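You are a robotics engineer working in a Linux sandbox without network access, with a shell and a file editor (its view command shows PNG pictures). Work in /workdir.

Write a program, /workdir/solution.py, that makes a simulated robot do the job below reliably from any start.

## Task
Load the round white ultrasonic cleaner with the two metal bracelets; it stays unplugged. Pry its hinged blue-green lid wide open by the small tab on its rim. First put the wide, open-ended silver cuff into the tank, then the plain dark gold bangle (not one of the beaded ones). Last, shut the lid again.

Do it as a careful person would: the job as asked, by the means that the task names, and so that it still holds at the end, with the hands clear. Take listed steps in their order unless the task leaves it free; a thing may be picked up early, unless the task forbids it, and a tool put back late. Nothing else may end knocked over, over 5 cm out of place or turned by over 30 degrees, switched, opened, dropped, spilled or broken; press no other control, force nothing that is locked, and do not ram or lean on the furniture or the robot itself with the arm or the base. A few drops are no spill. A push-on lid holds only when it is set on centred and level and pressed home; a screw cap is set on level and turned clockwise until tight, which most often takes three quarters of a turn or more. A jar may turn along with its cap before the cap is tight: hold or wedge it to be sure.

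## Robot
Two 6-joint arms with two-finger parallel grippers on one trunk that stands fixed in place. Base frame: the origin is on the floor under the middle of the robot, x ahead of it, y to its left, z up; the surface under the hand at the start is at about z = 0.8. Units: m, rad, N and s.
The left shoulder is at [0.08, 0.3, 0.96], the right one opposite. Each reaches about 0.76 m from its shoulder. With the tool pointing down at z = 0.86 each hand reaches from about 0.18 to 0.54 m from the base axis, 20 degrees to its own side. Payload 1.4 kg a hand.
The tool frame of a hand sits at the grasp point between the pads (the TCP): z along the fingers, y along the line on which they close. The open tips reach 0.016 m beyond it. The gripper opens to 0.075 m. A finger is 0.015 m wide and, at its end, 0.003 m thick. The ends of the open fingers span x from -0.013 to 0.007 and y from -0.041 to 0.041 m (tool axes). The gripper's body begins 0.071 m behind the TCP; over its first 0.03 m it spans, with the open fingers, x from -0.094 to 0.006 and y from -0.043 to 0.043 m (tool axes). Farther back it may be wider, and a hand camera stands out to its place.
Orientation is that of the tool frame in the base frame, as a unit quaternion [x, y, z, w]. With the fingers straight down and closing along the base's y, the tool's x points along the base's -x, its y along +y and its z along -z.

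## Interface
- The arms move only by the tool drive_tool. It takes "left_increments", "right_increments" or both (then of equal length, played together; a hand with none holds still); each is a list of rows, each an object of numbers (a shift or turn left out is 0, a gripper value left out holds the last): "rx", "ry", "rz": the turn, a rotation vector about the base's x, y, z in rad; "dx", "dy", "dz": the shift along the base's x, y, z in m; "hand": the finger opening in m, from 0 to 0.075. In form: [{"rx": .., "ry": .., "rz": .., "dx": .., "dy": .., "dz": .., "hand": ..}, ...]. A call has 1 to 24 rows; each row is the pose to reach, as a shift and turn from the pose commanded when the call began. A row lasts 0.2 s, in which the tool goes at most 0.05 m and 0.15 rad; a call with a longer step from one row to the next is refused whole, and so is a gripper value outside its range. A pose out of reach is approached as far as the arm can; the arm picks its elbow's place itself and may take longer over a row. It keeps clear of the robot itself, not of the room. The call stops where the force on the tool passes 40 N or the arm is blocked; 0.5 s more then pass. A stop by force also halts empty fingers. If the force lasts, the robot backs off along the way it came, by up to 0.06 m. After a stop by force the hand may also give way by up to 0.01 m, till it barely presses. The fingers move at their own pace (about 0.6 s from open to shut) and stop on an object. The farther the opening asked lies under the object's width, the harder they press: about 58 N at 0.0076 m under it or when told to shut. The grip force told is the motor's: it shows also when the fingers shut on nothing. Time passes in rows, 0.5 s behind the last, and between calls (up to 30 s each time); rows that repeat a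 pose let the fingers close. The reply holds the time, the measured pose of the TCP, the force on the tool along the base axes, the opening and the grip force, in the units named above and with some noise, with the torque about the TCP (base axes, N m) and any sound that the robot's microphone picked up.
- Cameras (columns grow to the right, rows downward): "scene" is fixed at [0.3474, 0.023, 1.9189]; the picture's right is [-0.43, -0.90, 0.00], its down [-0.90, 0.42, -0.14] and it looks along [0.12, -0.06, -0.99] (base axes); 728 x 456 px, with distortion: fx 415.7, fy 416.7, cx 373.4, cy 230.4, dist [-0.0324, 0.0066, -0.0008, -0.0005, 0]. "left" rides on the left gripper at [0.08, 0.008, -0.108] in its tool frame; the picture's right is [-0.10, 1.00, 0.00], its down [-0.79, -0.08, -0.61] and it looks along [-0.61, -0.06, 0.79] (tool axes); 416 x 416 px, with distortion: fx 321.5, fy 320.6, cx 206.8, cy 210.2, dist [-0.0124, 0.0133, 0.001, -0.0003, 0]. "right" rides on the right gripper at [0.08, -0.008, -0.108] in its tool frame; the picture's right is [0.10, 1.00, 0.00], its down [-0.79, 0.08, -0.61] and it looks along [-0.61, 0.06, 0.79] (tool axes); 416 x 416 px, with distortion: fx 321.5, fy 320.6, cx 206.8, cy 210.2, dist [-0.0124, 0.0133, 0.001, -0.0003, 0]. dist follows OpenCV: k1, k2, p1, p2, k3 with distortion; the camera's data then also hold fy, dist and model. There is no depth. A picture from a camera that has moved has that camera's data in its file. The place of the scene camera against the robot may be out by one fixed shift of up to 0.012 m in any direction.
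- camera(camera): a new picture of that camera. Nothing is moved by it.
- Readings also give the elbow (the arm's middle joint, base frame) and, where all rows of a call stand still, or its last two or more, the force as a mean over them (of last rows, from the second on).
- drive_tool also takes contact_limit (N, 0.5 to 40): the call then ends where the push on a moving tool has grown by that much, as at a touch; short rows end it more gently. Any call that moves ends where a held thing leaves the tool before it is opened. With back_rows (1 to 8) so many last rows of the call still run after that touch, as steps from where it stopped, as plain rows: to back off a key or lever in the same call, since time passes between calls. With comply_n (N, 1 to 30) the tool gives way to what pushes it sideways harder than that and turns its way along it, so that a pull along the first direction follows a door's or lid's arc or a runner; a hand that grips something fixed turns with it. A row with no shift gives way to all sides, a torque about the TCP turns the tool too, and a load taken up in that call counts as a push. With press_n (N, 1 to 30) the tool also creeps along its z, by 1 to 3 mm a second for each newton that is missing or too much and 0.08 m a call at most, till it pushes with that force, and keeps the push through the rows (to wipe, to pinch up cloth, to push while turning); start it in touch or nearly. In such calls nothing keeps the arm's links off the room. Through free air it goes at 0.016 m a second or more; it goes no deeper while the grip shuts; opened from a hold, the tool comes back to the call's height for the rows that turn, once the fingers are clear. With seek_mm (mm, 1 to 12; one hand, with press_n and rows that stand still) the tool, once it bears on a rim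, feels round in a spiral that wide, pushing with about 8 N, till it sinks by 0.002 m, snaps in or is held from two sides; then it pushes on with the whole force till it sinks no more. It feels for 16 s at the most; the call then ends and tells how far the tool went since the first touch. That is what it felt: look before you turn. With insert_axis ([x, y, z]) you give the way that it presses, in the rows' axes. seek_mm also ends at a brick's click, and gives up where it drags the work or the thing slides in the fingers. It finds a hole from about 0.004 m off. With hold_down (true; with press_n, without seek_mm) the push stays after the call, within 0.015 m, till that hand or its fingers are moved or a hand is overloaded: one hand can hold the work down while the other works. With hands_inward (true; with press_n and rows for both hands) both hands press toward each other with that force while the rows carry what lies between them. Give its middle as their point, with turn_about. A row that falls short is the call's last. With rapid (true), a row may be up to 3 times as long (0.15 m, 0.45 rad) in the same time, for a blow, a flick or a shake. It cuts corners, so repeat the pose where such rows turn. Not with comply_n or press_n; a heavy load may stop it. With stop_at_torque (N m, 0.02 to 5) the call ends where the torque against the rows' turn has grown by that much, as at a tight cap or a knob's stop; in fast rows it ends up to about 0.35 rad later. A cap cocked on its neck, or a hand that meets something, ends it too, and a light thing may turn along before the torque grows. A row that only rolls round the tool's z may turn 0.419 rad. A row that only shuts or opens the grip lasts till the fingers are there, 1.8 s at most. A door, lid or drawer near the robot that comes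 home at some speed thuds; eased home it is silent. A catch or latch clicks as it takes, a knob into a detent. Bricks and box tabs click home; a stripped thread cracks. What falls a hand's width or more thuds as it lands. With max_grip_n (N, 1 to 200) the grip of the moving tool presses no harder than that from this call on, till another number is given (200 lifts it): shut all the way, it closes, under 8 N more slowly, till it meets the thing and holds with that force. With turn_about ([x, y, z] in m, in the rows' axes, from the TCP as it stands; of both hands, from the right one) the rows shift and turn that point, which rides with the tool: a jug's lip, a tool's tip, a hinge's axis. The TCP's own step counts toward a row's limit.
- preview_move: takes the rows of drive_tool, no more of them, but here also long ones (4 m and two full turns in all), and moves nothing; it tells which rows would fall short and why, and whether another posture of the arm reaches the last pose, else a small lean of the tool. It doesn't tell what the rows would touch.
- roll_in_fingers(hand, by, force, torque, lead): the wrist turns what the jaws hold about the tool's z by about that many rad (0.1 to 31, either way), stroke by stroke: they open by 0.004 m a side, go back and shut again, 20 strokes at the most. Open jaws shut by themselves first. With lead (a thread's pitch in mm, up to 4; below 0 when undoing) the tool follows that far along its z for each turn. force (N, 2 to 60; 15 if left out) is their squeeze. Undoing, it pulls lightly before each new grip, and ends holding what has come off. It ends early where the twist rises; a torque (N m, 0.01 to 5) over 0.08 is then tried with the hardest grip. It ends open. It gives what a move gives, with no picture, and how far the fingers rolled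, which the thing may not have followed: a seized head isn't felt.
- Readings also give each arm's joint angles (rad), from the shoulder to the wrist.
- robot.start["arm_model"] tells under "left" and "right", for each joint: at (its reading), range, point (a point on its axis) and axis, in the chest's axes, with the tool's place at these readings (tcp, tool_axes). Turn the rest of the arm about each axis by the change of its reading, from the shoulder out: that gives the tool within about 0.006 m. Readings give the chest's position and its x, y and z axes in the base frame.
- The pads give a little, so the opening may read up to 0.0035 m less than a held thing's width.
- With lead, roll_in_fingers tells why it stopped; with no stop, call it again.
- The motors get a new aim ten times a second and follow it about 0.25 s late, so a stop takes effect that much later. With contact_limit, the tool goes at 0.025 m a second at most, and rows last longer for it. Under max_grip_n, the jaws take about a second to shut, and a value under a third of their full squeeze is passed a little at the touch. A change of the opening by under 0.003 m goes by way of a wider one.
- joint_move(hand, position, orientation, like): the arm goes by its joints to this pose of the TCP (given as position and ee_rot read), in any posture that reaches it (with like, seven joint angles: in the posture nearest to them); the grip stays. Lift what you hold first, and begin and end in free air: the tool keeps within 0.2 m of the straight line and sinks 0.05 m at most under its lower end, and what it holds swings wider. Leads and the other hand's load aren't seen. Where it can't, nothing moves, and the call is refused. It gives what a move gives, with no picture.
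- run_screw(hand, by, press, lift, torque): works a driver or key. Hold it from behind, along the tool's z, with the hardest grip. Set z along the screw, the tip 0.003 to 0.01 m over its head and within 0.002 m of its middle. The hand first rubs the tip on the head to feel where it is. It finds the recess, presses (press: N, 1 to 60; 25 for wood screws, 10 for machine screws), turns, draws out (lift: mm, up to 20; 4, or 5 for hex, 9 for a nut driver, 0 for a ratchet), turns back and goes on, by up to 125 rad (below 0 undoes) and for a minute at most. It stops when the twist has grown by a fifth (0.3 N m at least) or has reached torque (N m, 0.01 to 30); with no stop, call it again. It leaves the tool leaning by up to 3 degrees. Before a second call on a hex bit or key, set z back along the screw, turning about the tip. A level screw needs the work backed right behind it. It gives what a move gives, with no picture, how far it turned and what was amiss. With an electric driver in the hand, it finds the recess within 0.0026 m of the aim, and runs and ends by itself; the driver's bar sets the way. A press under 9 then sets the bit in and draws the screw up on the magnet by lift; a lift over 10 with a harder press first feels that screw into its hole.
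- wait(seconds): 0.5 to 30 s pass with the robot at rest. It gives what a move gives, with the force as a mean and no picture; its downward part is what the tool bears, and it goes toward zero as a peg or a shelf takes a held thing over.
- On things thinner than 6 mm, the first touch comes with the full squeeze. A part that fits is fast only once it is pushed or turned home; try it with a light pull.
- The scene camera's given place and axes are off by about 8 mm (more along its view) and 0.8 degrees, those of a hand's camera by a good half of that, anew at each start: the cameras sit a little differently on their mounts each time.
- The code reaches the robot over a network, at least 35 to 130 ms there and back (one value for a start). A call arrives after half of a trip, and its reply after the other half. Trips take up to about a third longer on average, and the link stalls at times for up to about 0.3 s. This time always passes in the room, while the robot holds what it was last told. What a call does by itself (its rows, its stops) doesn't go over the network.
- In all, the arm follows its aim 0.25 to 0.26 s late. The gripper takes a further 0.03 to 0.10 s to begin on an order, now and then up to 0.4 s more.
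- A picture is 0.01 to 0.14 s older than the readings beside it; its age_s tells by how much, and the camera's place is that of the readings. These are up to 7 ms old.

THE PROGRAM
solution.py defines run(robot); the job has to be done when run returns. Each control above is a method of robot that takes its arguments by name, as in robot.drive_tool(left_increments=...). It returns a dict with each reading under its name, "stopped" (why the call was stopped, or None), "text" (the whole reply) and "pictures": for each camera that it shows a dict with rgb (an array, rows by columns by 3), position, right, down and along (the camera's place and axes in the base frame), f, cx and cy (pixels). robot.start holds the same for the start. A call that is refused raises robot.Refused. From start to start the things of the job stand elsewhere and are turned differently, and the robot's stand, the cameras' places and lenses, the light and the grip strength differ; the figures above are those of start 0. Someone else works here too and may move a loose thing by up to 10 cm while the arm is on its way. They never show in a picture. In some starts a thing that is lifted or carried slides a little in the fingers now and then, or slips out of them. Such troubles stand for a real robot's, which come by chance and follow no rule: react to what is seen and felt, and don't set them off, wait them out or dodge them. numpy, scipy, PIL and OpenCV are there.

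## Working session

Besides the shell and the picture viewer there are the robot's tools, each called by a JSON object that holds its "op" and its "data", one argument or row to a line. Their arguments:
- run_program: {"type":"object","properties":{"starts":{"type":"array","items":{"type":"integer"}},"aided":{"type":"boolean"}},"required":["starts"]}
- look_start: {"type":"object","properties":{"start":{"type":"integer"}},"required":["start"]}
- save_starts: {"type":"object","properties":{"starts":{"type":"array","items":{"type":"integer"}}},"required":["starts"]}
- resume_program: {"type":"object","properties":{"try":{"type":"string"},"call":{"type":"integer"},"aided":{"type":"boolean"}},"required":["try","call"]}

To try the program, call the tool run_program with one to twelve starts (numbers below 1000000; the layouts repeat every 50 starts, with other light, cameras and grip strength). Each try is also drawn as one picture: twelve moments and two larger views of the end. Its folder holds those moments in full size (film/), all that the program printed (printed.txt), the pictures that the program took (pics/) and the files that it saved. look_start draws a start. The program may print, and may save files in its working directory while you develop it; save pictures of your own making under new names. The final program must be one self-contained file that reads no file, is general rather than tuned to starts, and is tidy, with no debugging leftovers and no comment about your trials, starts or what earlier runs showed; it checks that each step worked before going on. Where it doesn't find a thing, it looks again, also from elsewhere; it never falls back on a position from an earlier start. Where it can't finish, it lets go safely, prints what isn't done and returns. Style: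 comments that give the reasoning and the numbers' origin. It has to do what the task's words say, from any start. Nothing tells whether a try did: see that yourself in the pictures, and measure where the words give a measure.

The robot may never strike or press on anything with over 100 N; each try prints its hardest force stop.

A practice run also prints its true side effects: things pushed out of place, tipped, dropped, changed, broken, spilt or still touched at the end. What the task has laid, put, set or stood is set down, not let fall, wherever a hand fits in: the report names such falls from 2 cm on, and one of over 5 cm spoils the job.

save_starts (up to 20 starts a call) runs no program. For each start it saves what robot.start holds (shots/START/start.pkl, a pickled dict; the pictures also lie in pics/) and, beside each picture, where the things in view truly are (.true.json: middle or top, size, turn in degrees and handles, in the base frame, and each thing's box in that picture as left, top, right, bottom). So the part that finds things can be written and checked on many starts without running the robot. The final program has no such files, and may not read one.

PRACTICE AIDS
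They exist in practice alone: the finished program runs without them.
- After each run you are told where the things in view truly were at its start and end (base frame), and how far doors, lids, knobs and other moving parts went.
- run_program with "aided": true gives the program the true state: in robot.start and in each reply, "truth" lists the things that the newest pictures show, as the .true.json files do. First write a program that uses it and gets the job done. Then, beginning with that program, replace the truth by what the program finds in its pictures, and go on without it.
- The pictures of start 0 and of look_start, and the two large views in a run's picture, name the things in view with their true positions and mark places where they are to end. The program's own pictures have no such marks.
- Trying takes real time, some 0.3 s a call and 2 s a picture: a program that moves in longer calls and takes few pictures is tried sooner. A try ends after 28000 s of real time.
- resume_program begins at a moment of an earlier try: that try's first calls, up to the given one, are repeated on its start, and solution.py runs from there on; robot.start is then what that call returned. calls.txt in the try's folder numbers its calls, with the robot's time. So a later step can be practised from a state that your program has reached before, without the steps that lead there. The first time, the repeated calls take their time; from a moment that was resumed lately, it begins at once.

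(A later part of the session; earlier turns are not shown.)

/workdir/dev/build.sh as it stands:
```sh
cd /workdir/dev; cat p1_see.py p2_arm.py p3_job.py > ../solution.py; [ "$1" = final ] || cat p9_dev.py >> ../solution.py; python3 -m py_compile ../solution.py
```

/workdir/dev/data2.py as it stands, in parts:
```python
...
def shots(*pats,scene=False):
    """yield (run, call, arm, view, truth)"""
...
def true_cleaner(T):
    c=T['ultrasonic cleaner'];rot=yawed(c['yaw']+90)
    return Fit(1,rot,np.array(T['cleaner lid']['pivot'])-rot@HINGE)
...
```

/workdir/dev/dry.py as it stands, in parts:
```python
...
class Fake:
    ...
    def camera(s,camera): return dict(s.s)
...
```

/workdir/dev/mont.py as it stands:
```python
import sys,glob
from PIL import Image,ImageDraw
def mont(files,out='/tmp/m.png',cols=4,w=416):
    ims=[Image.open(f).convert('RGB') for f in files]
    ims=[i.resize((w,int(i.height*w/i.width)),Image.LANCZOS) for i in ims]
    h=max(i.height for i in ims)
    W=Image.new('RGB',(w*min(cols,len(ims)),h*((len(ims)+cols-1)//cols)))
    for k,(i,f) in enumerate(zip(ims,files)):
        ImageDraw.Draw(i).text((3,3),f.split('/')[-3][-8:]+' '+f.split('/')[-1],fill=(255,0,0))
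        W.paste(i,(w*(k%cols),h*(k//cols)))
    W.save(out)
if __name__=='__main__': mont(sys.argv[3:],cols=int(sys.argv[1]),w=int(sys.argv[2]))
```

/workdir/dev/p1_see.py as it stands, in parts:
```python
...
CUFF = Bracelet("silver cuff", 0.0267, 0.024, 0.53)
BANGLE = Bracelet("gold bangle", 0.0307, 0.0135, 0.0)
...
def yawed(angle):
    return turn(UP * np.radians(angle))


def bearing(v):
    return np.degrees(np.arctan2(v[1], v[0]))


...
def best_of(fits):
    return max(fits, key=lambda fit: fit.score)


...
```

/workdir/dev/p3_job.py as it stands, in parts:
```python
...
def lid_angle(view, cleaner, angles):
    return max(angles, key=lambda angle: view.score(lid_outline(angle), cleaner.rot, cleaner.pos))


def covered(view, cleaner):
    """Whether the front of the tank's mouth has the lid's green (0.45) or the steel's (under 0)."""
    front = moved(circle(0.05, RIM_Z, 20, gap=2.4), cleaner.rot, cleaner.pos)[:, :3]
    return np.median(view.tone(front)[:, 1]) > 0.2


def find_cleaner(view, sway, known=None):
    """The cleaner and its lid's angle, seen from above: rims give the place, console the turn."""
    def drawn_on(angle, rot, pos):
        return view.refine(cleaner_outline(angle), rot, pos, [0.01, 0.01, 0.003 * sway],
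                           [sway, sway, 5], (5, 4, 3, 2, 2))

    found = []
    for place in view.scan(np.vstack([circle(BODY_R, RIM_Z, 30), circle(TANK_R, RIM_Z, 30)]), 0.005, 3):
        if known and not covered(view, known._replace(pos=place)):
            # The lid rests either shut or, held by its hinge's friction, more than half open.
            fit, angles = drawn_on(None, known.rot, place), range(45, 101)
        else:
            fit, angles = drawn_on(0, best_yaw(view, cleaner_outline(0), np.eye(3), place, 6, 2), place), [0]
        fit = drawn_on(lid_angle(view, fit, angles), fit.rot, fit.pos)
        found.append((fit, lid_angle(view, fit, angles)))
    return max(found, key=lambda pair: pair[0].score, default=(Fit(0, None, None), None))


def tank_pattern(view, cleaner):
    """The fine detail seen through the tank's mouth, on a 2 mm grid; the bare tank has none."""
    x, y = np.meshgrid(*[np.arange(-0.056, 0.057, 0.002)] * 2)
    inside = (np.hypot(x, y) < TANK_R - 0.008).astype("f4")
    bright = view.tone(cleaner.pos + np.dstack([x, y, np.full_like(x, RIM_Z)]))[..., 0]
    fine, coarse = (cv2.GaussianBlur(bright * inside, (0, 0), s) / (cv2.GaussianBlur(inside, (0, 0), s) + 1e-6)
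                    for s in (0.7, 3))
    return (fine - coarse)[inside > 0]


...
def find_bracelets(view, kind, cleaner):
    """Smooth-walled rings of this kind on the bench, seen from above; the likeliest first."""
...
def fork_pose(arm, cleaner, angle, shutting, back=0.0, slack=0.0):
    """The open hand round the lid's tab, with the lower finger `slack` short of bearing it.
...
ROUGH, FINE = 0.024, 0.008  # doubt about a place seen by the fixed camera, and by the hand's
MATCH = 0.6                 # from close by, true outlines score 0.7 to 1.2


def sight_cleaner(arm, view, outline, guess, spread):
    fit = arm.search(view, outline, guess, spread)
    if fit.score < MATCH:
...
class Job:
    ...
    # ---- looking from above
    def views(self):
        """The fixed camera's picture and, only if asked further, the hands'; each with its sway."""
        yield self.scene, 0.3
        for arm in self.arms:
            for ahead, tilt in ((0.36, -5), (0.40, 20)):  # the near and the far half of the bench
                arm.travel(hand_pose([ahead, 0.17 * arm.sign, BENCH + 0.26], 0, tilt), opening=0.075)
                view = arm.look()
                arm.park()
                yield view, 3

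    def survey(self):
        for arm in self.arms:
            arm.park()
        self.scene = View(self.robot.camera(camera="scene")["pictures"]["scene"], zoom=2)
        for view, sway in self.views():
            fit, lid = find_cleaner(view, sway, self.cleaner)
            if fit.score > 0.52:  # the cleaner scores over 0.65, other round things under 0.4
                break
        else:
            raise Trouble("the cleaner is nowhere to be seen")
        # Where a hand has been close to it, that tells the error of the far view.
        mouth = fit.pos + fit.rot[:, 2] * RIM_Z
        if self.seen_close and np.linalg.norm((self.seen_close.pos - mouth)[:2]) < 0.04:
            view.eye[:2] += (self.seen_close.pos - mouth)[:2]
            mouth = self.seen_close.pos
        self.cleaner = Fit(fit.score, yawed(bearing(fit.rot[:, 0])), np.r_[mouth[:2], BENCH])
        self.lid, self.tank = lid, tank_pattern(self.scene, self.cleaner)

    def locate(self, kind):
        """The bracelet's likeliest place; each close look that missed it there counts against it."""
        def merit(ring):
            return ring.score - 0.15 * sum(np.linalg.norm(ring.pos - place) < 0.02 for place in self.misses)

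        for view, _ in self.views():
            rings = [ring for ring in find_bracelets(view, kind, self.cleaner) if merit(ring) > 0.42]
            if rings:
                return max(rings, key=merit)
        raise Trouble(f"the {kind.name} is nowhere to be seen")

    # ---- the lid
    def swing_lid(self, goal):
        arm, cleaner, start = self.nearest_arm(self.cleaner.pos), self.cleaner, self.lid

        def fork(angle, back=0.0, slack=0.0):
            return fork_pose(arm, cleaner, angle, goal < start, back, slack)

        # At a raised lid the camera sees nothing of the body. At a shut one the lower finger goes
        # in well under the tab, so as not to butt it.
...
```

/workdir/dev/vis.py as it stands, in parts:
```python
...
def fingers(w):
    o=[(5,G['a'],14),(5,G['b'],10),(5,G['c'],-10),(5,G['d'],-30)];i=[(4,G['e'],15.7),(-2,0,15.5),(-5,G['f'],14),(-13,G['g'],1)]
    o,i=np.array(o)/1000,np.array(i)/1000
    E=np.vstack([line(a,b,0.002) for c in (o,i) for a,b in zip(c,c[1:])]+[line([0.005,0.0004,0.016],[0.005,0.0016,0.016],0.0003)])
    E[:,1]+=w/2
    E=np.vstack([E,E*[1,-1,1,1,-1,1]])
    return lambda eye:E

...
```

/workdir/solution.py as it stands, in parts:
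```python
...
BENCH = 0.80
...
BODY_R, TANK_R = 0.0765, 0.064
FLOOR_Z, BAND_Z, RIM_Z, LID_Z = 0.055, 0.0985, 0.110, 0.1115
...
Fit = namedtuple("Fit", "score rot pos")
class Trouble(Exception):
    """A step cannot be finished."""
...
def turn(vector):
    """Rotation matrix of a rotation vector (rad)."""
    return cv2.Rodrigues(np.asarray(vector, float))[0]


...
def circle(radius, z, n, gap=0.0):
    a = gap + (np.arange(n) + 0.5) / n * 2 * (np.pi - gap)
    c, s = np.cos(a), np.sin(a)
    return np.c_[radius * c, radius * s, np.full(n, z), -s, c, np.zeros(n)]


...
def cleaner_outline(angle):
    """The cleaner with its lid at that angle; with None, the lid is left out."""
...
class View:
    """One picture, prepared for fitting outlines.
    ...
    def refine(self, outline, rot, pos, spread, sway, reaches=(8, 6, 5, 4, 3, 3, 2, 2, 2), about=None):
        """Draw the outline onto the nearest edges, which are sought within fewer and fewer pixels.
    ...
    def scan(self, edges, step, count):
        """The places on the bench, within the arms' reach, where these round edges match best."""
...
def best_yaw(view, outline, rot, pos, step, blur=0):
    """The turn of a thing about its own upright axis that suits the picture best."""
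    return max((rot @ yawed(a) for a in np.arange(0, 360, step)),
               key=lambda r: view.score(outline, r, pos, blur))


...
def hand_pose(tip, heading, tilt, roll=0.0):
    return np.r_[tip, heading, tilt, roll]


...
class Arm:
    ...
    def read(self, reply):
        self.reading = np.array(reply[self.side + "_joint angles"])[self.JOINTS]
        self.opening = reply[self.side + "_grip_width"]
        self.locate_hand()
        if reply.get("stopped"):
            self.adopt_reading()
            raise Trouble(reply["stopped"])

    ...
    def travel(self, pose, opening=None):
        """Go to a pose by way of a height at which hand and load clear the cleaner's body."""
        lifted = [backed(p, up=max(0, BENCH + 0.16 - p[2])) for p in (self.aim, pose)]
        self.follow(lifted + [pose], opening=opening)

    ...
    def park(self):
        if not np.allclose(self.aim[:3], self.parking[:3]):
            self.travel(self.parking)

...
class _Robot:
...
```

View /tmp/m.png

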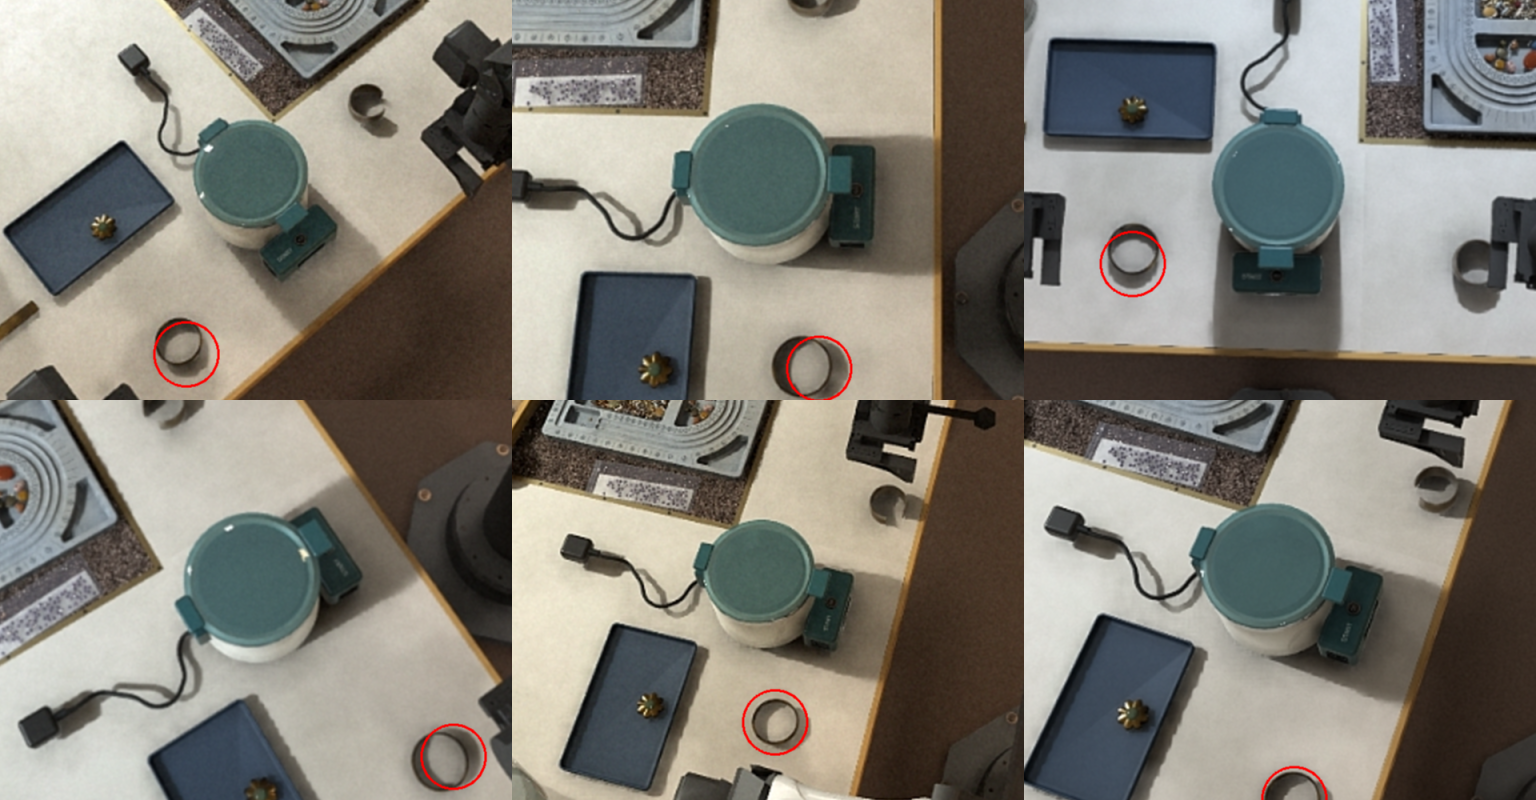

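```bash
cd /workdir/dev; cat > t5.py <<'E'
from data2 import *
for run,i,a,look,T in shots(*sys.argv[1:]):
    x,y,z=a.tip
    nm='A' if abs(x-.3)<.02 and abs(z-1)<.02 else 'B' if abs(x-.43)<.02 and abs(z-1)<.02 and abs(y)>.17 else 'C' if z>1.11 and x<.37 else None
    if not nm: continue
    v=look();tc=true_cleaner(T);lid=T['cleaner lid']['now']
    if nm=='C':
        c,l=find_cleaner(v,3,tc)
        print(run[-2:],a.side[0],nm,f'{c.score:.2f}',None if c.pos is None else ((c.pos-tc.pos)*1000).round(),l,lid)
    elif lid>5:
        o=''
        for k in(CUFF,BANGLE):
            r=find_bracelets(v,k,tc)
            o+=f' | {k.name[0]} '+' '.join(f"{x.score:.2f}@{np.linalg.norm((x.pos-T[k.name]['centre'])[:2])*1000:.0f}" for x in r[:2])
        print(run[-2:],a.side[0],nm,o,T['silver cuff' if a.sign<0 else 'gold bangle']['centre'][:2])
E
export OMP_NUM_THREADS=1; python3 t5.py '023_start5*' > /tmp/a & python3 t5.py '023_start6*'; wait; cat /tmp/a; cd ..; python3 dev/mont.py 6 260 $(ls runs/023_start69/pics/*t.png | tail -6) $(ls runs/023_start57/pics/*t.png | tail -6)
```

```text
61 l C 1.03 [  5. -10.  10.] 0 -0.0
61 r C 0.44 [ 75. 219.  -2.] 0 -0.0
61 l A  | s 0.38@240 0.16@251 | g 1.10@2 0.17@254 [0.555, 0.216]
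61 l B  | s 0.46@500 0.31@282 | g 0.67@12 0.16@248 [0.555, 0.216]
61 l C 1.15 [  5. -12.   5.] 91 91.4
61 r A  | s 0.65@11 0.56@20 | g 0.39@426 0.08@498 [0.514, -0.282]
61 r B  | s 0.69@19 0.58@237 | g 0.38@489 0.12@203 [0.514, -0.282]
61 r C 0.50 [27. 40.  5.] 65 91.4
66 l C 0.61 [ 2. 34. -2.] 0 -0.0
66 r C 0.50 [51. 21.  7.] 0 -0.0
66 l A  | s 0.63@527 -0.02@337 | g 0.97@9 0.09@249 [0.465, 0.283]
66 l B  | s 0.01@356 -0.23@537 | g 0.98@17 -0.25@136 [0.465, 0.283]
66 l C 0.54 [-12.  35.   3.] 67 95.2
66 r A  | s 0.70@20 0.36@254 | g 0.46@533 0.22@487 [0.426, -0.241]
66 r B  | s 1.07@16 0.45@253 | g 0.02@294 -0.04@475 [0.426, -0.241]
66 r C 0.39 [61. 22.  4.] 78 95.2
69 l C 1.01 [-2. -8. -2.] 0 -0.0
69 r C 0.95 [ 1. 12.  5.] 0 -0.0
69 l A  | s 0.48@340 0.14@606 | g 0.64@25 0.38@201 [0.622, 0.141]
69 l B  | s 0.41@337 0.30@650 | g 0.79@16 0.28@314 [0.622, 0.141]
69 l C 1.07 [-1. -9. -6.] 97 96.6
69 r A  | s 0.70@4 0.32@28 | g 0.24@292 0.14@224 [0.589, -0.196]
69 r B  | s 0.69@7 0.58@25 | g 0.30@351 -0.21@419 [0.589, -0.196]
69 r C 1.13 [ 4. 11. -1.] 99 96.6
52 l C 0.52 [16.  9.  5.] 0 -0.0
52 r C 0.51 [-17.  -3.  -8.] 65 -0.0
52 l A  | s 0.16@274 0.16@183 | g 1.02@6 0.04@79 [0.364, 0.19]
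52 l B  | s 0.08@730 -0.08@373 | g -0.05@482 -0.48@442 [0.364, 0.19]
52 l C 1.15 [14. 10.  3.] 93 93.9
52 r A  | s 0.89@15 0.29@47 | g -0.02@546 -0.16@425 [0.366, -0.157]
52 r B  | s 0.37@419 0.14@333 | g 0.03@580 -0.19@520 [0.366, -0.157]
52 r C 0.25 [  96. -215.   -3.] 54 93.9
54 l C 0.27 [ 60. 111.   2.] 75 -0.0
54 r C 0.96 [ -5. -22. -16.] 0 -0.0
54 l A  | s 0.28@370 0.14@463 | g 0.72@48 -0.17@226 [0.554, 0.22]
54 l B  | s 0.41@393 0.26@306 | g 0.77@40 0.13@369 [0.554, 0.22]
54 l C 0.40 [ 85. -54.   3.] 91 95.3
54 r A  | s 0.97@17 0.25@51 | g 0.21@333 -0.04@459 [0.408, -0.134]
54 r B  | s 0.21@333 -0.05@443 | g -0.10@695 -0.10@462 [0.408, -0.134]
54 r C 0.48 [-31. -30.  -1.] 78 95.3
57 l C 0.54 [ 46. -21.  -2.] 0 -0.0
57 r C 0.92 [13. 11.  8.] 0 -0.0
57 l A  | s 0.34@277 0.07@244 | g 0.93@21 -0.05@151 [0.476, 0.141]
57 l B  | s 0.74@285 0.04@234 | g 0.58@13 -0.12@93 [0.476, 0.141]
57 l C 0.51 [ 35. -29.   7.] 61 95.4
57 r A  | s 0.86@8 0.53@29 | g 0.04@335 -0.03@234 [0.502, -0.145]
57 r B  | s 0.84@8 0.42@22 | g 0.28@333 0.16@173 [0.502, -0.145]
57 r C 1.09 [13. 13.  5.] 98 95.4
```

View /tmp/m.png

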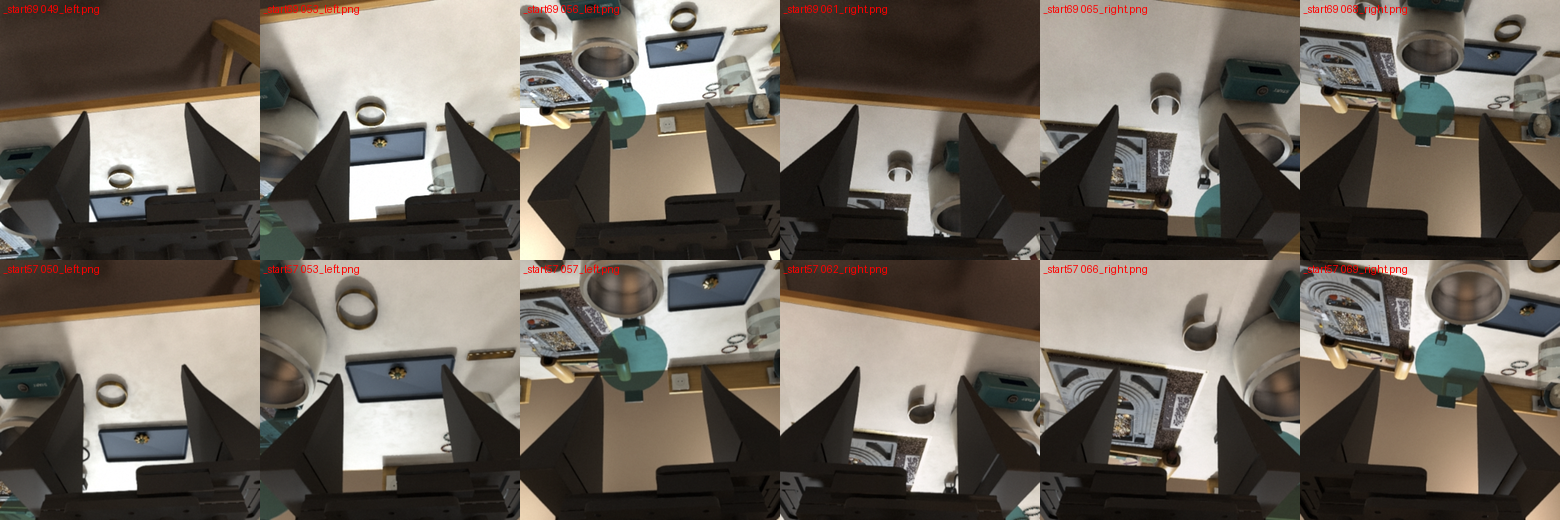

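```bash
cd /workdir/dev; python3 - <<'E'
s=open('p3_job.py').read()
a=s.index('def find_cleaner'); b=s.index('def tank_pattern')
s=s[:a]+'''def find_cleaner(view, known, by_hand):
    """The cleaner and its lid's angle, seen from above: rims give the place, console the turn."""
    sway = 3 if by_hand else 0.3  # a hand's camera is aimed much less exactly than the fixed one

    def drawn_on(angle, rot, pos, widely=False):
        guess = cleaner_outline(angle), rot, pos, [0.01, 0.01, 0.003 * sway], [sway, sway, 5]
        return view.fit(*guess) if widely else view.refine(*guess, (5, 4, 3, 2, 2))

    found = []
    rims = np.vstack([circle(radius, RIM_Z, 30) for radius in (BODY_R, TANK_R)])
    for place in view.scan(rims, 0.005, 3):
        if known and not covered(view, known._replace(pos=place)):
            # The lid rests either shut or, held by its hinge's friction, more than half open.
            fit, angles = drawn_on(None, known.rot, place, by_hand), range(45, 101)
        else:
            rot = best_yaw(view, cleaner_outline(0), np.eye(3), place, 6, 2)
            fit, angles = drawn_on(0, rot, place, by_hand), [0]
        fit = drawn_on(lid_angle(view, fit, angles), fit.rot, fit.pos)
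        found.append((fit, lid_angle(view, fit, angles)))
    return max(found, key=lambda pair: pair[0].score, default=(Fit(0, None, None), None))


'''+s[b:]
a=s.index('    def views(self)'); b=s.index('        # Where a hand has been close')
s=s[:a]+'''    def views(self, vantages):
        """The fixed camera's picture and, only if asked further, those of the hands from aloft."""
        yield self.scene, False
        for arm in self.arms:
            for ahead, outward, height, tilt in vantages:
                arm.travel(hand_pose([ahead, outward * arm.sign, BENCH + height], 0, tilt), 0.075)
                view = arm.look()
                arm.park()
                yield view, True

    def survey(self):
        for arm in self.arms:
            arm.park()
        self.scene = View(self.robot.camera(camera="scene")["pictures"]["scene"], zoom=2)
        for view, by_hand in self.views(OVER_MIDDLE):
            fit, lid = find_cleaner(view, self.cleaner, by_hand)
            if fit.score > (0.75 if by_hand else 0.5):  # other round things stay 0.1 below that
                break
        else:
            raise Trouble("the cleaner is nowhere to be seen")
'''+s[b:]
a=s.index('        for view, _ in self.views()'); b=s.index('    # ---- the lid')
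s=s[:a]+'''        best = Fit(0, None, np.zeros(3))
        for view, by_hand in self.views(OVER_SIDES):
            best = max([best] + find_bracelets(view, kind, self.cleaner), key=merit)
            if merit(best) > (0.65 if by_hand else 0.42):
                break
        if merit(best) < 0.3:  # anything better is worth a close look, which will settle it
            raise Trouble(f"the {kind.name} is nowhere to be seen")
        return best

'''+s[b:]
s=s.replace('''score 0.7 to 1.2
''','''score 0.7 to 1.2
# Vantages for a hand: fingertips ahead, to the arm's side, over the bench; and the tilt.
OVER_MIDDLE = [(0.26, 0.03, 0.29, 30), (0.33, 0.06, 0.28, 25)]
OVER_SIDES = [(0.30, 0.20, 0.20, 0), (0.43, 0.20, 0.20, 12)]
''')
s=s.replace('''        def fork(angle, back=0.0, slack=0.0):
            return fork_pose(arm, cleaner, angle, goal < start, back, slack)
''','''        def fork(angle, back=0.0, slack=0.0):
            # A tab that was missed gets up to 6 mm more of the fingers.
            return fork_pose(arm, cleaner, angle, goal < start, back - self.aside / 4, slack)
''')
open('p3_job.py','w').write(s)
E
sh build.sh; cat >> ../solution.py <<'E'
_cam = _Robot.__getattr__
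def _blank(s, camera):
    r = _cam(s, 'camera')(camera=camera)
    if camera == 'scene':
        p = dict(r['pictures']['scene']); p['rgb'] = np.full_like(p['rgb'], 128); r = dict(r, pictures={'scene': p})
    return r
_Robot.camera = _blank
E
```

```text
(no output)
```

{"op": "run_program", "data": {
  "starts": [52,69,54],
  "aided": true
}}

```text
start 52: the program ran to its end; ended at 283 s after 136 calls; force stops 0; side effects: none; picture: runs/027_start52/film.png
truly, at the start (base frame, m): cleaner lid middle [0.509, 0.05, 0.916], turned to -0.0 degrees (shut 0.0, open 100.0); silver cuff middle [0.366, -0.157, 0.812], turned -147.0 degrees; gold bangle middle [0.364, 0.19, 0.806], turned -30.0 degrees; flower brooch middle [0.622, 0.245, 0.81], turned -90.0 degrees; plain brass bar middle [0.595, 0.43, 0.803], turned -90.0 degrees; cleaner start key middle [0.409, 0.05, 0.854], slid to -0.0 (shut 0.0, open 0.002); repair tray middle [0.65, 0.25, 0.807], turned -90.0 degrees; ultrasonic cleaner middle [0.493, 0.05, 0.855], turned -90.0 degrees; head pin middle [0.689, -0.25, 0.814], turned 100.0 degrees; flower glass bead middle [0.694, -0.246, 0.808], turned 18.0 degrees; foil glass bead middle [0.697, -0.232, 0.809], turned -98.0 degrees; flat oval glass bead middle [0.705, -0.275, 0.807], turned -38.0 degrees; bronze coin bead middle [0.714, -0.235, 0.806], turned -115.0 degrees; faceted crystal bead middle [0.721, -0.279, 0.809], turned -100.0 degrees; small heart bead middle [0.717, -0.249, 0.809], turned -20.0 degrees; spiral bead middle [0.726, -0.237, 0.806], turned -90.0 degrees
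truly, at the end (base frame, m): cleaner lid middle [0.509, 0.05, 0.916], turned to -0.0 degrees (shut 0.0, open 100.0); plain brass bar middle [0.595, 0.43, 0.803], turned -90.0 degrees
truly, parts that move: cleaner lid turns from 0 (shut) to 100 (open) degrees: -0 at the start, -0 to 96.6 on the way, -0 at the end; cleaner start key slides from 0 (shut) to 2 (open) mm: -0 at the start, -0 to -0 on the way, -0 at the end
L0 Looking again: the left hand cannot reach [0.41 0.27 0.97].
L0 Looking again: the left hand cannot reach [0.41 0.27 0.97].
L0 L98 L98 L98 !! 126 ['heard: thud']
L0 Both bracelets are in the tank and the lid is shut.

start 69: the program ran to its end; ended at 248 s after 119 calls; force stops 0; side effects: none; picture: runs/027_start69/film.png
truly, at the start (base frame, m): cleaner lid middle [0.609, -0.05, 0.916], turned to -0.0 degrees (shut 0.0, open 100.0); silver cuff middle [0.589, -0.196, 0.812], turned 4.0 degrees; gold bangle middle [0.622, 0.141, 0.806], turned -144.0 degrees; cleaner start key middle [0.509, -0.05, 0.854], slid to -0.0 (shut 0.0, open 0.002); plain brass bar middle [0.695, 0.33, 0.803], turned -90.0 degrees; ultrasonic cleaner middle [0.593, -0.05, 0.855], turned -90.0 degrees; flower brooch middle [0.722, 0.145, 0.81], turned -90.0 degrees; sponge middle [0.74, 0.47, 0.816]; repair tray middle [0.75, 0.15, 0.807], turned -90.0 degrees; flower glass bead middle [0.794, -0.346, 0.808], turned 18.0 degrees; foil glass bead middle [0.797, -0.332, 0.809], turned -98.0 degrees; heart bead middle [0.806, -0.319, 0.806], turned -82.0 degrees; flat oval glass bead middle [0.805, -0.375, 0.807], turned -38.0 degrees; bronze coin bead middle [0.814, -0.335, 0.806], turned -115.0 degrees; small heart bead middle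 [0.817, -0.349, 0.809], turned -20.0 degrees; faceted crystal bead middle [0.821, -0.379, 0.809], turned -100.0 degrees
truly, at the end (base frame, m): cleaner lid middle [0.609, -0.05, 0.916], turned to -0.0 degrees (shut 0.0, open 100.0)
truly, parts that move: cleaner lid turns from 0 (shut) to 100 (open) degrees: -0 at the start, -0 to 96.7 on the way, -0 at the end; cleaner start key slides from 0 (shut) to 2 (open) mm: -0 at the start, -0 to -0 on the way, -0 at the end
L0 L99 L99 L100 L0 Both bracelets are in the tank and the lid is shut.

start 54: the program ran to its end; ended at 305 s after 119 calls; force stops 0; side effects: none; picture: runs/027_start54/film.png
truly, at the start (base frame, m): cleaner lid middle [0.559, 0.0, 0.916], turned to -0.0 degrees (shut 0.0, open 100.0); silver cuff middle [0.408, -0.134, 0.812], turned -49.0 degrees; gold bangle middle [0.554, 0.22, 0.806], turned 99.0 degrees; plain brass bar middle [0.645, 0.38, 0.803], turned -90.0 degrees; flower brooch middle [0.672, 0.195, 0.81], turned -90.0 degrees; cleaner start key middle [0.459, 0.0, 0.854], slid to -0.0 (shut 0.0, open 0.002); repair tray middle [0.7, 0.2, 0.807], turned -90.0 degrees; ultrasonic cleaner middle [0.543, 0.0, 0.855], turned -90.0 degrees; flower glass bead middle [0.744, -0.296, 0.808], turned 18.0 degrees; foil glass bead middle [0.747, -0.282, 0.809], turned -98.0 degrees; flat oval glass bead middle [0.755, -0.325, 0.807], turned -38.0 degrees; sponge middle [0.69, 0.52, 0.816]; heart bead middle [0.756, -0.269, 0.806], turned -82.0 degrees; bronze coin bead middle [0.764, -0.285, 0.806], turned -115.0 degrees; small heart bead middle [0.767, -0.299, 0.809], turned -20.0 degrees; faceted crystal bead middle [0.771, -0.329, 0.809], turned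 -100.0 degrees
truly, at the end (base frame, m): cleaner lid middle [0.559, 0.0, 0.916], turned to -0.0 degrees (shut 0.0, open 100.0); silver cuff middle [0.408, -0.134, 0.812], turned -49.0 degrees; gold bangle middle [0.554, 0.22, 0.806], turned 99.0 degrees
truly, parts that move: cleaner lid turns from 0 (shut) to 100 (open) degrees: -0 at the start, -0 to -0 on the way, -0 at the end; cleaner start key slides from 0 (shut) to 2 (open) mm: -0 at the start, -0 to -0 on the way, -0 at the end
L0 Looking again: the right hand cannot reach [ 0.47 -0.22  0.97].
L0 Looking again: the right hand cannot reach [ 0.48 -0.22  0.97].
L0 Looking again: the right hand cannot reach [ 0.48 -0.22  0.98].
L0 Looking again: the right hand cannot reach [ 0.47 -0.22  0.97].
L0 Looking again: the right hand cannot reach [ 0.48 -0.22  0.97].
L0 Looking again: the right hand cannot reach [ 0.48 -0.21  0.98].
L0 Looking again: the right hand cannot reach [ 0.41 -0.23  0.97].
L0 Looking again: the right hand cannot reach [ 0.48 -0.22  0.97].
L0 Giving up: eight attempts failed. Not done: open the lid, put the silver cuff in, put the gold bangle in, shut the lid.
```

```bash
cd /workdir/dev; cat > t6.py <<'E'
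from data2 import *
n={}
for run,i,a,look,T in shots(*sys.argv[1:]):
    x,y,z=a.tip
    if z<1.06 or x>.37 or T['cleaner lid']['now']>1: continue
    n[run]=n.get(run,0)+1
    if n[run]>4: continue
    v=look();tc=true_cleaner(T)
    c,l=find_cleaner(v,None,True)
    print(run,a.side[0],f'{c.score:.2f}',None if c.pos is None else (((c.pos-tc.pos)*1000).round(),round(bearing(c.rot[:,0]))))
E
export OMP_NUM_THREADS=1; python3 t6.py '027*'; python3 - <<'E'
s=open('p3_job.py').read()
s=s.replace('''            rot = best_yaw(view, cleaner_outline(0), np.eye(3), place, 6, 2)
            fit, angles = drawn_on(0, rot, place, by_hand), [0]
''','''            fit, angles = Fit(0, np.eye(3), place), [0]
            for _ in range(2):  # the turn shows better once the rims sit right
                rot = best_yaw(view, cleaner_outline(0), fit.rot, fit.pos, 6, 2)
                fit = drawn_on(0, rot, fit.pos, by_hand)
''')
open('p3_job.py','w').write(s)
E
echo; python3 t6.py '027*' > /tmp/a & python3 t6.py '023*'; wait; cat /tmp/a
```

```text
027_start52 l 0.72 (array([22.,  3., 10.]), 157)
027_start52 l 0.83 (array([16.,  5.,  5.]), 179)
027_start52 l 0.72 (array([22.,  3., 10.]), 157)
027_start52 l 0.83 (array([17.,  5.,  4.]), 178)
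027_start54 l 0.42 (array([ 5., 97., -3.]), 168)
027_start54 l 0.46 (array([ 107., -257.,    2.]), -138)
027_start54 r 0.79 (array([ -1., -26., -13.]), 179)
027_start54 l 0.42 (array([ 5., 98., -2.]), 169)
027_start69 l 1.00 (array([-4., -6., -7.]), 0)
027_start69 l 0.98 (array([-4., -6., -7.]), 0)

023_start52 l 0.93 (array([15., 11.,  7.]), -2)
023_start52 r 0.67 (array([-10.,  -4., -11.]), 178)
023_start54 l 0.48 (array([ 139., -269.,   -5.]), 108)
023_start54 r 0.96 (array([ -4., -22., -16.]), -1)
023_start57 l 0.91 (array([ 17., -25.,  20.]), 1)
023_start57 r 0.92 (array([13., 12.,  8.]), -3)
023_start61 l 1.02 (array([  4., -10.,  10.]), 1)
023_start61 r 0.62 (array([62., 43.,  1.]), 167)
023_start66 l 0.81 (array([12., 35., -7.]), 178)
023_start66 r 0.82 (array([38., 23., 28.]), 175)
023_start69 l 1.01 (array([-2., -8., -2.]), 0)
023_start69 r 0.95 (array([ 1., 12.,  5.]), -1)
027_start52 l 0.85 (array([21.,  3., 11.]), 179)
027_start52 l 0.99 (array([10.,  5.,  7.]), -2)
027_start52 l 0.86 (array([21.,  3., 11.]), 178)
027_start52 l 0.98 (array([9., 5., 7.]), -2)
027_start54 l 0.49 (array([  43., -277.,  -17.]), 123)
027_start54 l 0.45 (array([ 107., -257.,    1.]), -138)
027_start54 r 1.00 (array([ -3., -26., -13.]), 0)
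027_start54 l 0.49 (array([  48., -276.,  -18.]), 124)
027_start69 l 1.00 (array([-4., -6., -7.]), 0)
027_start69 l 0.98 (array([-4., -6., -7.]), 0)
```

```bash
cd /workdir/dev; python3 - <<'E'
s=open('p3_job.py').read()
s=s.replace('''            fit, angles = Fit(0, np.eye(3), place), [0]
            for _ in range(2):  # the turn shows better once the rims sit right
                rot = best_yaw(view, cleaner_outline(0), fit.rot, fit.pos, 6, 2)
                fit = drawn_on(0, rot, fit.pos, by_hand)
''','''            rot = best_yaw(view, cleaner_outline(0), np.eye(3), place, 6, 2)
            fit, angles = drawn_on(0, rot, place, by_hand), [0]
            # Tab and knuckle look alike, so the opposite turn gets its chance too.
            fit = best_of([fit, drawn_on(0, fit.rot @ yawed(180), fit.pos, by_hand)])
''')
open('p3_job.py','w').write(s)
E
export OMP_NUM_THREADS=1; python3 t6.py '027*' > /tmp/a & python3 t6.py '023*'; wait; cat /tmp/a; sh build.sh
```

```text
023_start52 l 0.92 (array([16., 11.,  6.]), -1)
023_start52 r 0.65 (array([-12.,  -4.,  -9.]), 178)
023_start54 l 0.47 (array([ 140., -269.,   -5.]), 109)
023_start54 r 0.96 (array([ -5., -22., -16.]), 0)
023_start57 l 0.91 (array([ 17., -25.,  20.]), 1)
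023_start57 r 0.92 (array([13., 11.,  8.]), -3)
023_start61 l 1.02 (array([  5., -10.,  10.]), 1)
023_start61 r 0.62 (array([61., 43.,  1.]), 167)
023_start66 l 0.67 (array([10., 35., -7.]), 129)
023_start66 r 0.88 (array([38., 24., 27.]), -6)
023_start69 l 1.01 (array([-2., -8., -2.]), 0)
023_start69 r 0.95 (array([ 1., 12.,  5.]), -1)
027_start52 l 0.99 (array([14.,  2., 13.]), -2)
027_start52 l 0.99 (array([10.,  5.,  7.]), -2)
027_start52 l 1.01 (array([15.,  2., 13.]), -2)
027_start52 l 0.98 (array([9., 5., 7.]), -2)
027_start54 l 0.42 (array([ 5., 97., -3.]), 168)
027_start54 l 0.46 (array([ 107., -257.,    2.]), -138)
027_start54 r 1.00 (array([ -3., -26., -13.]), 0)
027_start54 l 0.42 (array([ 5., 98., -2.]), 169)
027_start69 l 1.00 (array([-4., -6., -7.]), 0)
027_start69 l 0.98 (array([-4., -6., -7.]), 0)
```

{"op": "run_program", "data": {
  "starts": [61,227,212,153,168,171,206,221],
  "aided": true
}}

```text
start 61: the program ran to its end; ended at 169 s after 85 calls; force stops 0; side effects: none; picture: runs/028_start61/film.png
truly, at the start (base frame, m): cleaner lid middle [0.609, 0.0, 0.916], turned to -0.0 degrees (shut 0.0, open 100.0); silver cuff middle [0.514, -0.282, 0.812], turned 67.0 degrees; gold bangle middle [0.555, 0.216, 0.806], turned -139.0 degrees; plain brass bar middle [0.695, 0.38, 0.803], turned -90.0 degrees; cleaner start key middle [0.509, 0.0, 0.854], slid to -0.0 (shut 0.0, open 0.002); flower brooch middle [0.722, 0.195, 0.81], turned -90.0 degrees; ultrasonic cleaner middle [0.593, 0.0, 0.855], turned -90.0 degrees; repair tray middle [0.75, 0.2, 0.807], turned -90.0 degrees; flower glass bead middle [0.794, -0.296, 0.808], turned 18.0 degrees; foil glass bead middle [0.797, -0.282, 0.809], turned -98.0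 degrees; flat oval glass bead middle [0.805, -0.325, 0.807], turned -38.0 degrees; heart bead middle [0.806, -0.269, 0.806], turned -82.0 degrees; bronze coin bead middle [0.814, -0.285, 0.806], turned -115.0 degrees; small heart bead middle [0.817, -0.299, 0.809], turned -20.0 degrees; faceted crystal bead middle [0.821, -0.329, 0.809], turned -100.0 degrees
truly, at the end (base frame, m): cleaner lid middle [0.609, 0.0, 0.916], turned to -0.0 degrees (shut 0.0, open 100.0)
truly, parts that move: cleaner lid turns from 0 (shut) to 100 (open) degrees: -0 at the start, -0 to 94.9 on the way, -0 at the end; cleaner start key slides from 0 (shut) to 2 (open) mm: -0 at the start, -0 to -0 on the way, -0 at the end
L0 L95 L95 t0.073 L95 t0.289 L0 Both bracelets are in the tank and the lid is shut.

start 227: the program ran to its end; ended at 156 s after 82 calls; force stops 0; side effects: none; picture: runs/028_start227/film.png
truly, at the start (base frame, m): cleaner lid middle [0.559, -0.05, 0.916], turned to -0.0 degrees (shut 0.0, open 100.0); silver cuff middle [0.422, -0.247, 0.812], turned 127.0 degrees; gold bangle middle [0.495, 0.125, 0.806], turned 1.0 degrees; cleaner start key middle [0.459, -0.05, 0.854], slid to -0.0 (shut 0.0, open 0.002); plain brass bar middle [0.645, 0.33, 0.803], turned -90.0 degrees; ultrasonic cleaner middle [0.543, -0.05, 0.855], turned -90.0 degrees; flower brooch middle [0.672, 0.145, 0.81], turned -90.0 degrees; sponge middle [0.69, 0.47, 0.816]; repair tray middle [0.7, 0.15, 0.807], turned -90.0 degrees; flower glass bead middle [0.744, -0.346, 0.808], turned 18.0 degrees; foil glass bead middle [0.747, -0.332, 0.809], turned -98.0 degrees; flat oval glass bead middle [0.755, -0.375, 0.807], turned -38.0 degrees;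 bronze coin bead middle [0.764, -0.335, 0.806], turned -115.0 degrees; faceted crystal bead middle [0.771, -0.379, 0.809], turned -100.0 degrees; water jug middle [0.82, 0.33, 0.872], turned 0.0 degrees; ultrasonic cleaner cord middle [0.721, -0.033, 0.818]
truly, at the end (base frame, m): cleaner lid middle [0.559, -0.05, 0.916], turned to -0.0 degrees (shut 0.0, open 100.0); silver cuff middle [0.569, -0.036, 0.867], turned 140.0 degrees; gold bangle middle [0.565, -0.057, 0.877], turned -11.0 degrees
truly, parts that move: cleaner lid turns from 0 (shut) to 100 (open) degrees: -0 at the start, -0 to 95.3 on the way, -0 at the end; cleaner start key slides from 0 (shut) to 2 (open) mm: -0 at the start, -0 to -0 on the way, -0 at the end
L0 L96 L95 t0.063 L95 t0.235 L0 Giving up: the lid stays ajar by 7 degrees. Not done: shut the lid.

start 212: the program ran to its end; ended at 181 s after 92 calls; force stops 0; side effects: none; picture: runs/028_start212/film.png
truly, at the start (base frame, m): cleaner lid middle [0.609, 0.0, 0.916], turned to -0.0 degrees (shut 0.0, open 100.0); silver cuff middle [0.577, -0.295, 0.812], turned 18.0 degrees; gold bangle middle [0.529, 0.274, 0.806], turned -143.0 degrees; plain brass bar middle [0.695, 0.38, 0.803], turned -90.0 degrees; flower brooch middle [0.722, 0.195, 0.81], turned -90.0 degrees; ultrasonic cleaner middle [0.593, 0.0, 0.855], turned -90.0 degrees; repair tray middle [0.75, 0.2, 0.807], turned -90.0 degrees; flower glass bead middle [0.794, -0.296, 0.808], turned 18.0 degrees; foil glass bead middle [0.797, -0.282, 0.809], turned -98.0 degrees; flat oval glass bead middle [0.805, -0.325, 0.807], turned -38.0 degrees; heart bead middle [0.806, -0.269, 0.806], turned -82.0 degrees; bronze coin bead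 middle [0.814, -0.285, 0.806], turned -115.0 degrees; small heart bead middle [0.817, -0.299, 0.809], turned -20.0 degrees; faceted crystal bead middle [0.821, -0.329, 0.809], turned -100.0 degrees
truly, at the end (base frame, m): cleaner lid middle [0.609, 0.0, 0.916], turned to -0.0 degrees (shut 0.0, open 100.0)
truly, parts that move: cleaner lid turns from 0 (shut) to 100 (open) degrees: -0 at the start, -0 to 93.5 on the way, -0 at the end; cleaner start key slides from 0 (shut) to 2 (open) mm: -0 at the start, -0 to -0 on the way, -0 at the end
L0 L90 Looking again: the silver cuff is not where it was seen.
L90 L90 t0.060 L90 t0.231 !! 87 ['heard: thud']
L0 Both bracelets are in the tank and the lid is shut.

start 153: the program ran to its end; ended at 161 s after 82 calls; force stops 0; side effects: none; picture: runs/028_start153/film.png
truly, at the start (base frame, m): cleaner lid middle [0.609, -0.05, 0.916], turned to -0.0 degrees (shut 0.0, open 100.0); silver cuff middle [0.616, -0.274, 0.812], turned -128.0 degrees; gold bangle middle [0.52, 0.165, 0.806], turned -30.0 degrees; cleaner start key middle [0.509, -0.05, 0.854], slid to -0.0 (shut 0.0, open 0.002); plain brass bar middle [0.695, 0.33, 0.803], turned -90.0 degrees; ultrasonic cleaner middle [0.593, -0.05, 0.855], turned -90.0 degrees; flower brooch middle [0.722, 0.145, 0.81], turned -90.0 degrees; sponge middle [0.74, 0.47, 0.816]; repair tray middle [0.75, 0.15, 0.807], turned -90.0 degrees; flower glass bead middle [0.794, -0.346, 0.808], turned 18.0 degrees; foil glass bead middle [0.797, -0.332, 0.809], turned -98.0 degrees; flat oval glass bead middle [0.805, -0.375, 0.807], turned -38.0 degrees; bronze coin bead middle [0.814, -0.335, 0.806], turned -115.0 degrees; faceted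 crystal bead middle [0.821, -0.379, 0.809], turned -100.0 degrees
truly, at the end (base frame, m): cleaner lid middle [0.609, -0.05, 0.916], turned to -0.0 degrees (shut 0.0, open 100.0); silver cuff middle [0.632, -0.054, 0.867], turned -108.0 degrees; gold bangle middle [0.621, -0.063, 0.879], turned -60.0 degrees
truly, parts that move: cleaner lid turns from 0 (shut) to 100 (open) degrees: -0 at the start, -0 to 94.6 on the way, -0 at the end; cleaner start key slides from 0 (shut) to 2 (open) mm: -0 at the start, -0 to -0 on the way, -0 at the end
L0 L95 L95 t0.102 L95 t0.273 L0 Both bracelets are in the tank and the lid is shut.

start 168: the program ran to its end; ended at 191 s after 106 calls; force stops 0; side effects: none; picture: runs/028_start168/film.png
truly, at the start (base frame, m): cleaner lid middle [0.609, 0.05, 0.916], turned to -0.0 degrees (shut 0.0, open 100.0); silver cuff middle [0.617, -0.2, 0.812], turned 170.0 degrees; gold bangle middle [0.457, 0.285, 0.806], turned -11.0 degrees; cleaner start key middle [0.509, 0.05, 0.854], slid to -0.0 (shut 0.0, open 0.002); ultrasonic cleaner middle [0.593, 0.05, 0.855], turned -90.0 degrees; plain brass bar middle [0.695, 0.43, 0.803], turned -90.0 degrees; flower brooch middle [0.722, 0.245, 0.81], turned -90.0 degrees; repair tray middle [0.75, 0.25, 0.807], turned -90.0 degrees; flat oval glass bead middle [0.805, -0.275, 0.807], turned -38.0 degrees; bronze coin bead middle [0.814, -0.235, 0.806], turned -115.0 degrees; faceted crystal bead middle [0.821, -0.279, 0.809], turned -100.0 degrees; sponge middle [0.74, 0.57, 0.816]; ultrasonic cleaner cord middle [0.771, 0.067, 0.818]; packet of two rings middle [0.836, -0.361, 0.817], turned -138.0 degrees
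truly, at the end (base frame, m): cleaner lid middle [0.609, 0.05, 0.916], turned to -0.0 degrees (shut 0.0, open 100.0)
truly, parts that move: cleaner lid turns from 0 (shut) to 100 (open) degrees: -0 at the start, -0 to 94 on the way, -0 at the end; cleaner start key slides from 0 (shut) to 2 (open) mm: -0 at the start, -0 to -0 on the way, -0 at the end
L0 L93 !! 31 ['heard: thud', 'stopped in row 15 (right hand): the held thing left the tool; the commanded pose is now the measured one']
Looking again: stopped in row 15 (right hand): the held thing left the tool; the commanded pose is now the measured one.
L93 t0.012 L93 t0.137 L93 t0.206 L0 Both bracelets are in the tank and the lid is shut.

start 171: the program ran to its end; ended at 159 s after 84 calls; force stops 0; side effects: none; picture: runs/028_start171/film.png
truly, at the start (base frame, m): cleaner lid middle [0.509, 0.0, 0.916], turned to -0.0 degrees (shut 0.0, open 100.0); silver cuff middle [0.435, -0.249, 0.812], turned -74.0 degrees; gold bangle middle [0.441, 0.185, 0.806], turned -31.0 degrees; plain brass bar middle [0.595, 0.38, 0.803], turned -90.0 degrees; flower brooch middle [0.622, 0.195, 0.81], turned -90.0 degrees; repair tray middle [0.65, 0.2, 0.807], turned -90.0 degrees; cleaner start key middle [0.409, 0.0, 0.854], slid to -0.0 (shut 0.0, open 0.002); flower glass bead middle [0.694, -0.296, 0.808], turned 18.0 degrees; foil glass bead middle [0.697, -0.282, 0.809], turned -98.0 degrees; flat oval glass bead middle [0.705, -0.325, 0.807], turned -38.0 degrees; ultrasonic cleaner middle [0.493, 0.0, 0.855], turned -90.0 degrees; heart bead middle [0.706, -0.269, 0.806], turned -82.0 degrees; bronze coin bead middle [0.714, -0.285, 0.806], turned -115.0 degrees; small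 heart bead middle [0.717, -0.299, 0.809], turned -20.0 degrees; sponge middle [0.64, 0.52, 0.816]; faceted crystal bead middle [0.721, -0.329, 0.809], turned -100.0 degrees
truly, at the end (base frame, m): cleaner lid middle [0.509, 0.0, 0.916], turned to -0.0 degrees (shut 0.0, open 100.0)
truly, parts that move: cleaner lid turns from 0 (shut) to 100 (open) degrees: -0 at the start, -0 to 95.7 on the way, -0 at the end; cleaner start key slides from 0 (shut) to 2 (open) mm: -0 at the start, -0 to -0 on the way, -0 at the end
L0 L95 L95 t0.120 L96 t0.256 L0 Both bracelets are in the tank and the lid is shut.

start 206: the program ran to its end; ended at 172 s after 85 calls; force stops 0; side effects: none; picture: runs/028_start206/film.png
truly, at the start (base frame, m): cleaner lid middle [0.609, 0.0, 0.916], turned to -0.0 degrees (shut 0.0, open 100.0); silver cuff middle [0.495, -0.266, 0.812], turned 14.0 degrees; gold bangle middle [0.633, 0.187, 0.806], turned -175.0 degrees; plain brass bar middle [0.695, 0.38, 0.803], turned -90.0 degrees; cleaner start key middle [0.509, 0.0, 0.854], slid to -0.0 (shut 0.0, open 0.002); flower brooch middle [0.722, 0.195, 0.81], turned -90.0 degrees; ultrasonic cleaner middle [0.593, 0.0, 0.855], turned -90.0 degrees; repair tray middle [0.75, 0.2, 0.807], turned -90.0 degrees; flower glass bead middle [0.794, -0.296, 0.808], turned 18.0 degrees; foil glass bead middle [0.797, -0.282, 0.809], turned -98.0 degrees; sponge middle [0.74, 0.52, 0.816]; flat oval glass bead middle [0.805, -0.325, 0.807], turned -38.0 degrees; heart bead middle [0.806, -0.269, 0.806], turned -82.0 degrees; bronze coin bead middle [0.814, -0.285, 0.806], turned -115.0 degrees; faceted crystal bead middle [0.821, -0.329, 0.809], turned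 -100.0 degrees
truly, at the end (base frame, m): cleaner lid middle [0.609, 0.0, 0.916], turned to -0.0 degrees (shut 0.0, open 100.0)
truly, parts that move: cleaner lid turns from 0 (shut) to 100 (open) degrees: -0 at the start, -0 to 95.2 on the way, -0 at the end; cleaner start key slides from 0 (shut) to 2 (open) mm: -0 at the start, -0 to -0 on the way, -0 at the end
L0 L94 L95 t0.075 L94 t0.202 L0 Both bracelets are in the tank and the lid is shut.

start 221: the program ran to its end; ended at 159 s after 85 calls; force stops 0; side effects: none; picture: runs/028_start221/film.png
truly, at the start (base frame, m): cleaner lid middle [0.509, 0.0, 0.916], turned to -0.0 degrees (shut 0.0, open 100.0); silver cuff middle [0.435, -0.249, 0.812], turned -74.0 degrees; gold bangle middle [0.441, 0.185, 0.806], turned -31.0 degrees; plain brass bar middle [0.595, 0.38, 0.803], turned -90.0 degrees; flower brooch middle [0.622, 0.195, 0.81], turned -90.0 degrees; repair tray middle [0.65, 0.2, 0.807], turned -90.0 degrees; head pin middle [0.689, -0.3, 0.814], turned 100.0 degrees; cleaner start key middle [0.409, 0.0, 0.854], slid to -0.0 (shut 0.0, open 0.002); flower glass bead middle [0.694, -0.296, 0.808], turned 18.0 degrees; foil glass bead middle [0.697, -0.282, 0.809], turned -98.0 degrees; ultrasonic cleaner middle [0.493, 0.0, 0.855], turned -90.0 degrees; flat oval glass bead middle [0.705, -0.325, 0.807], turned -38.0 degrees; heart bead middle [0.706, -0.269, 0.806], turned -82.0 degrees; bronze coin bead middle [0.714, -0.285, 0.806], turned -115.0 degrees; small heart bead middle [0.717, -0.299, 0.809], turned -20.0 degrees; sponge middle [0.64, 0.52, 0.816]
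truly, at the end (base frame, m): cleaner lid middle [0.509, 0.0, 0.916], turned to -0.0 degrees (shut 0.0, open 100.0); plain brass bar middle [0.595, 0.38, 0.803], turned -90.0 degrees
truly, parts that move: cleaner lid turns from 0 (shut) to 100 (open) degrees: -0 at the start, -0 to 94 on the way, -0 at the end; cleaner start key slides from 0 (shut) to 2 (open) mm: -0 at the start, -0 to -0 on the way, -0 at the end
L0 L94 L94 t0.083 L94 t0.264 L0 Both bracelets are in the tank and the lid is shut.
```

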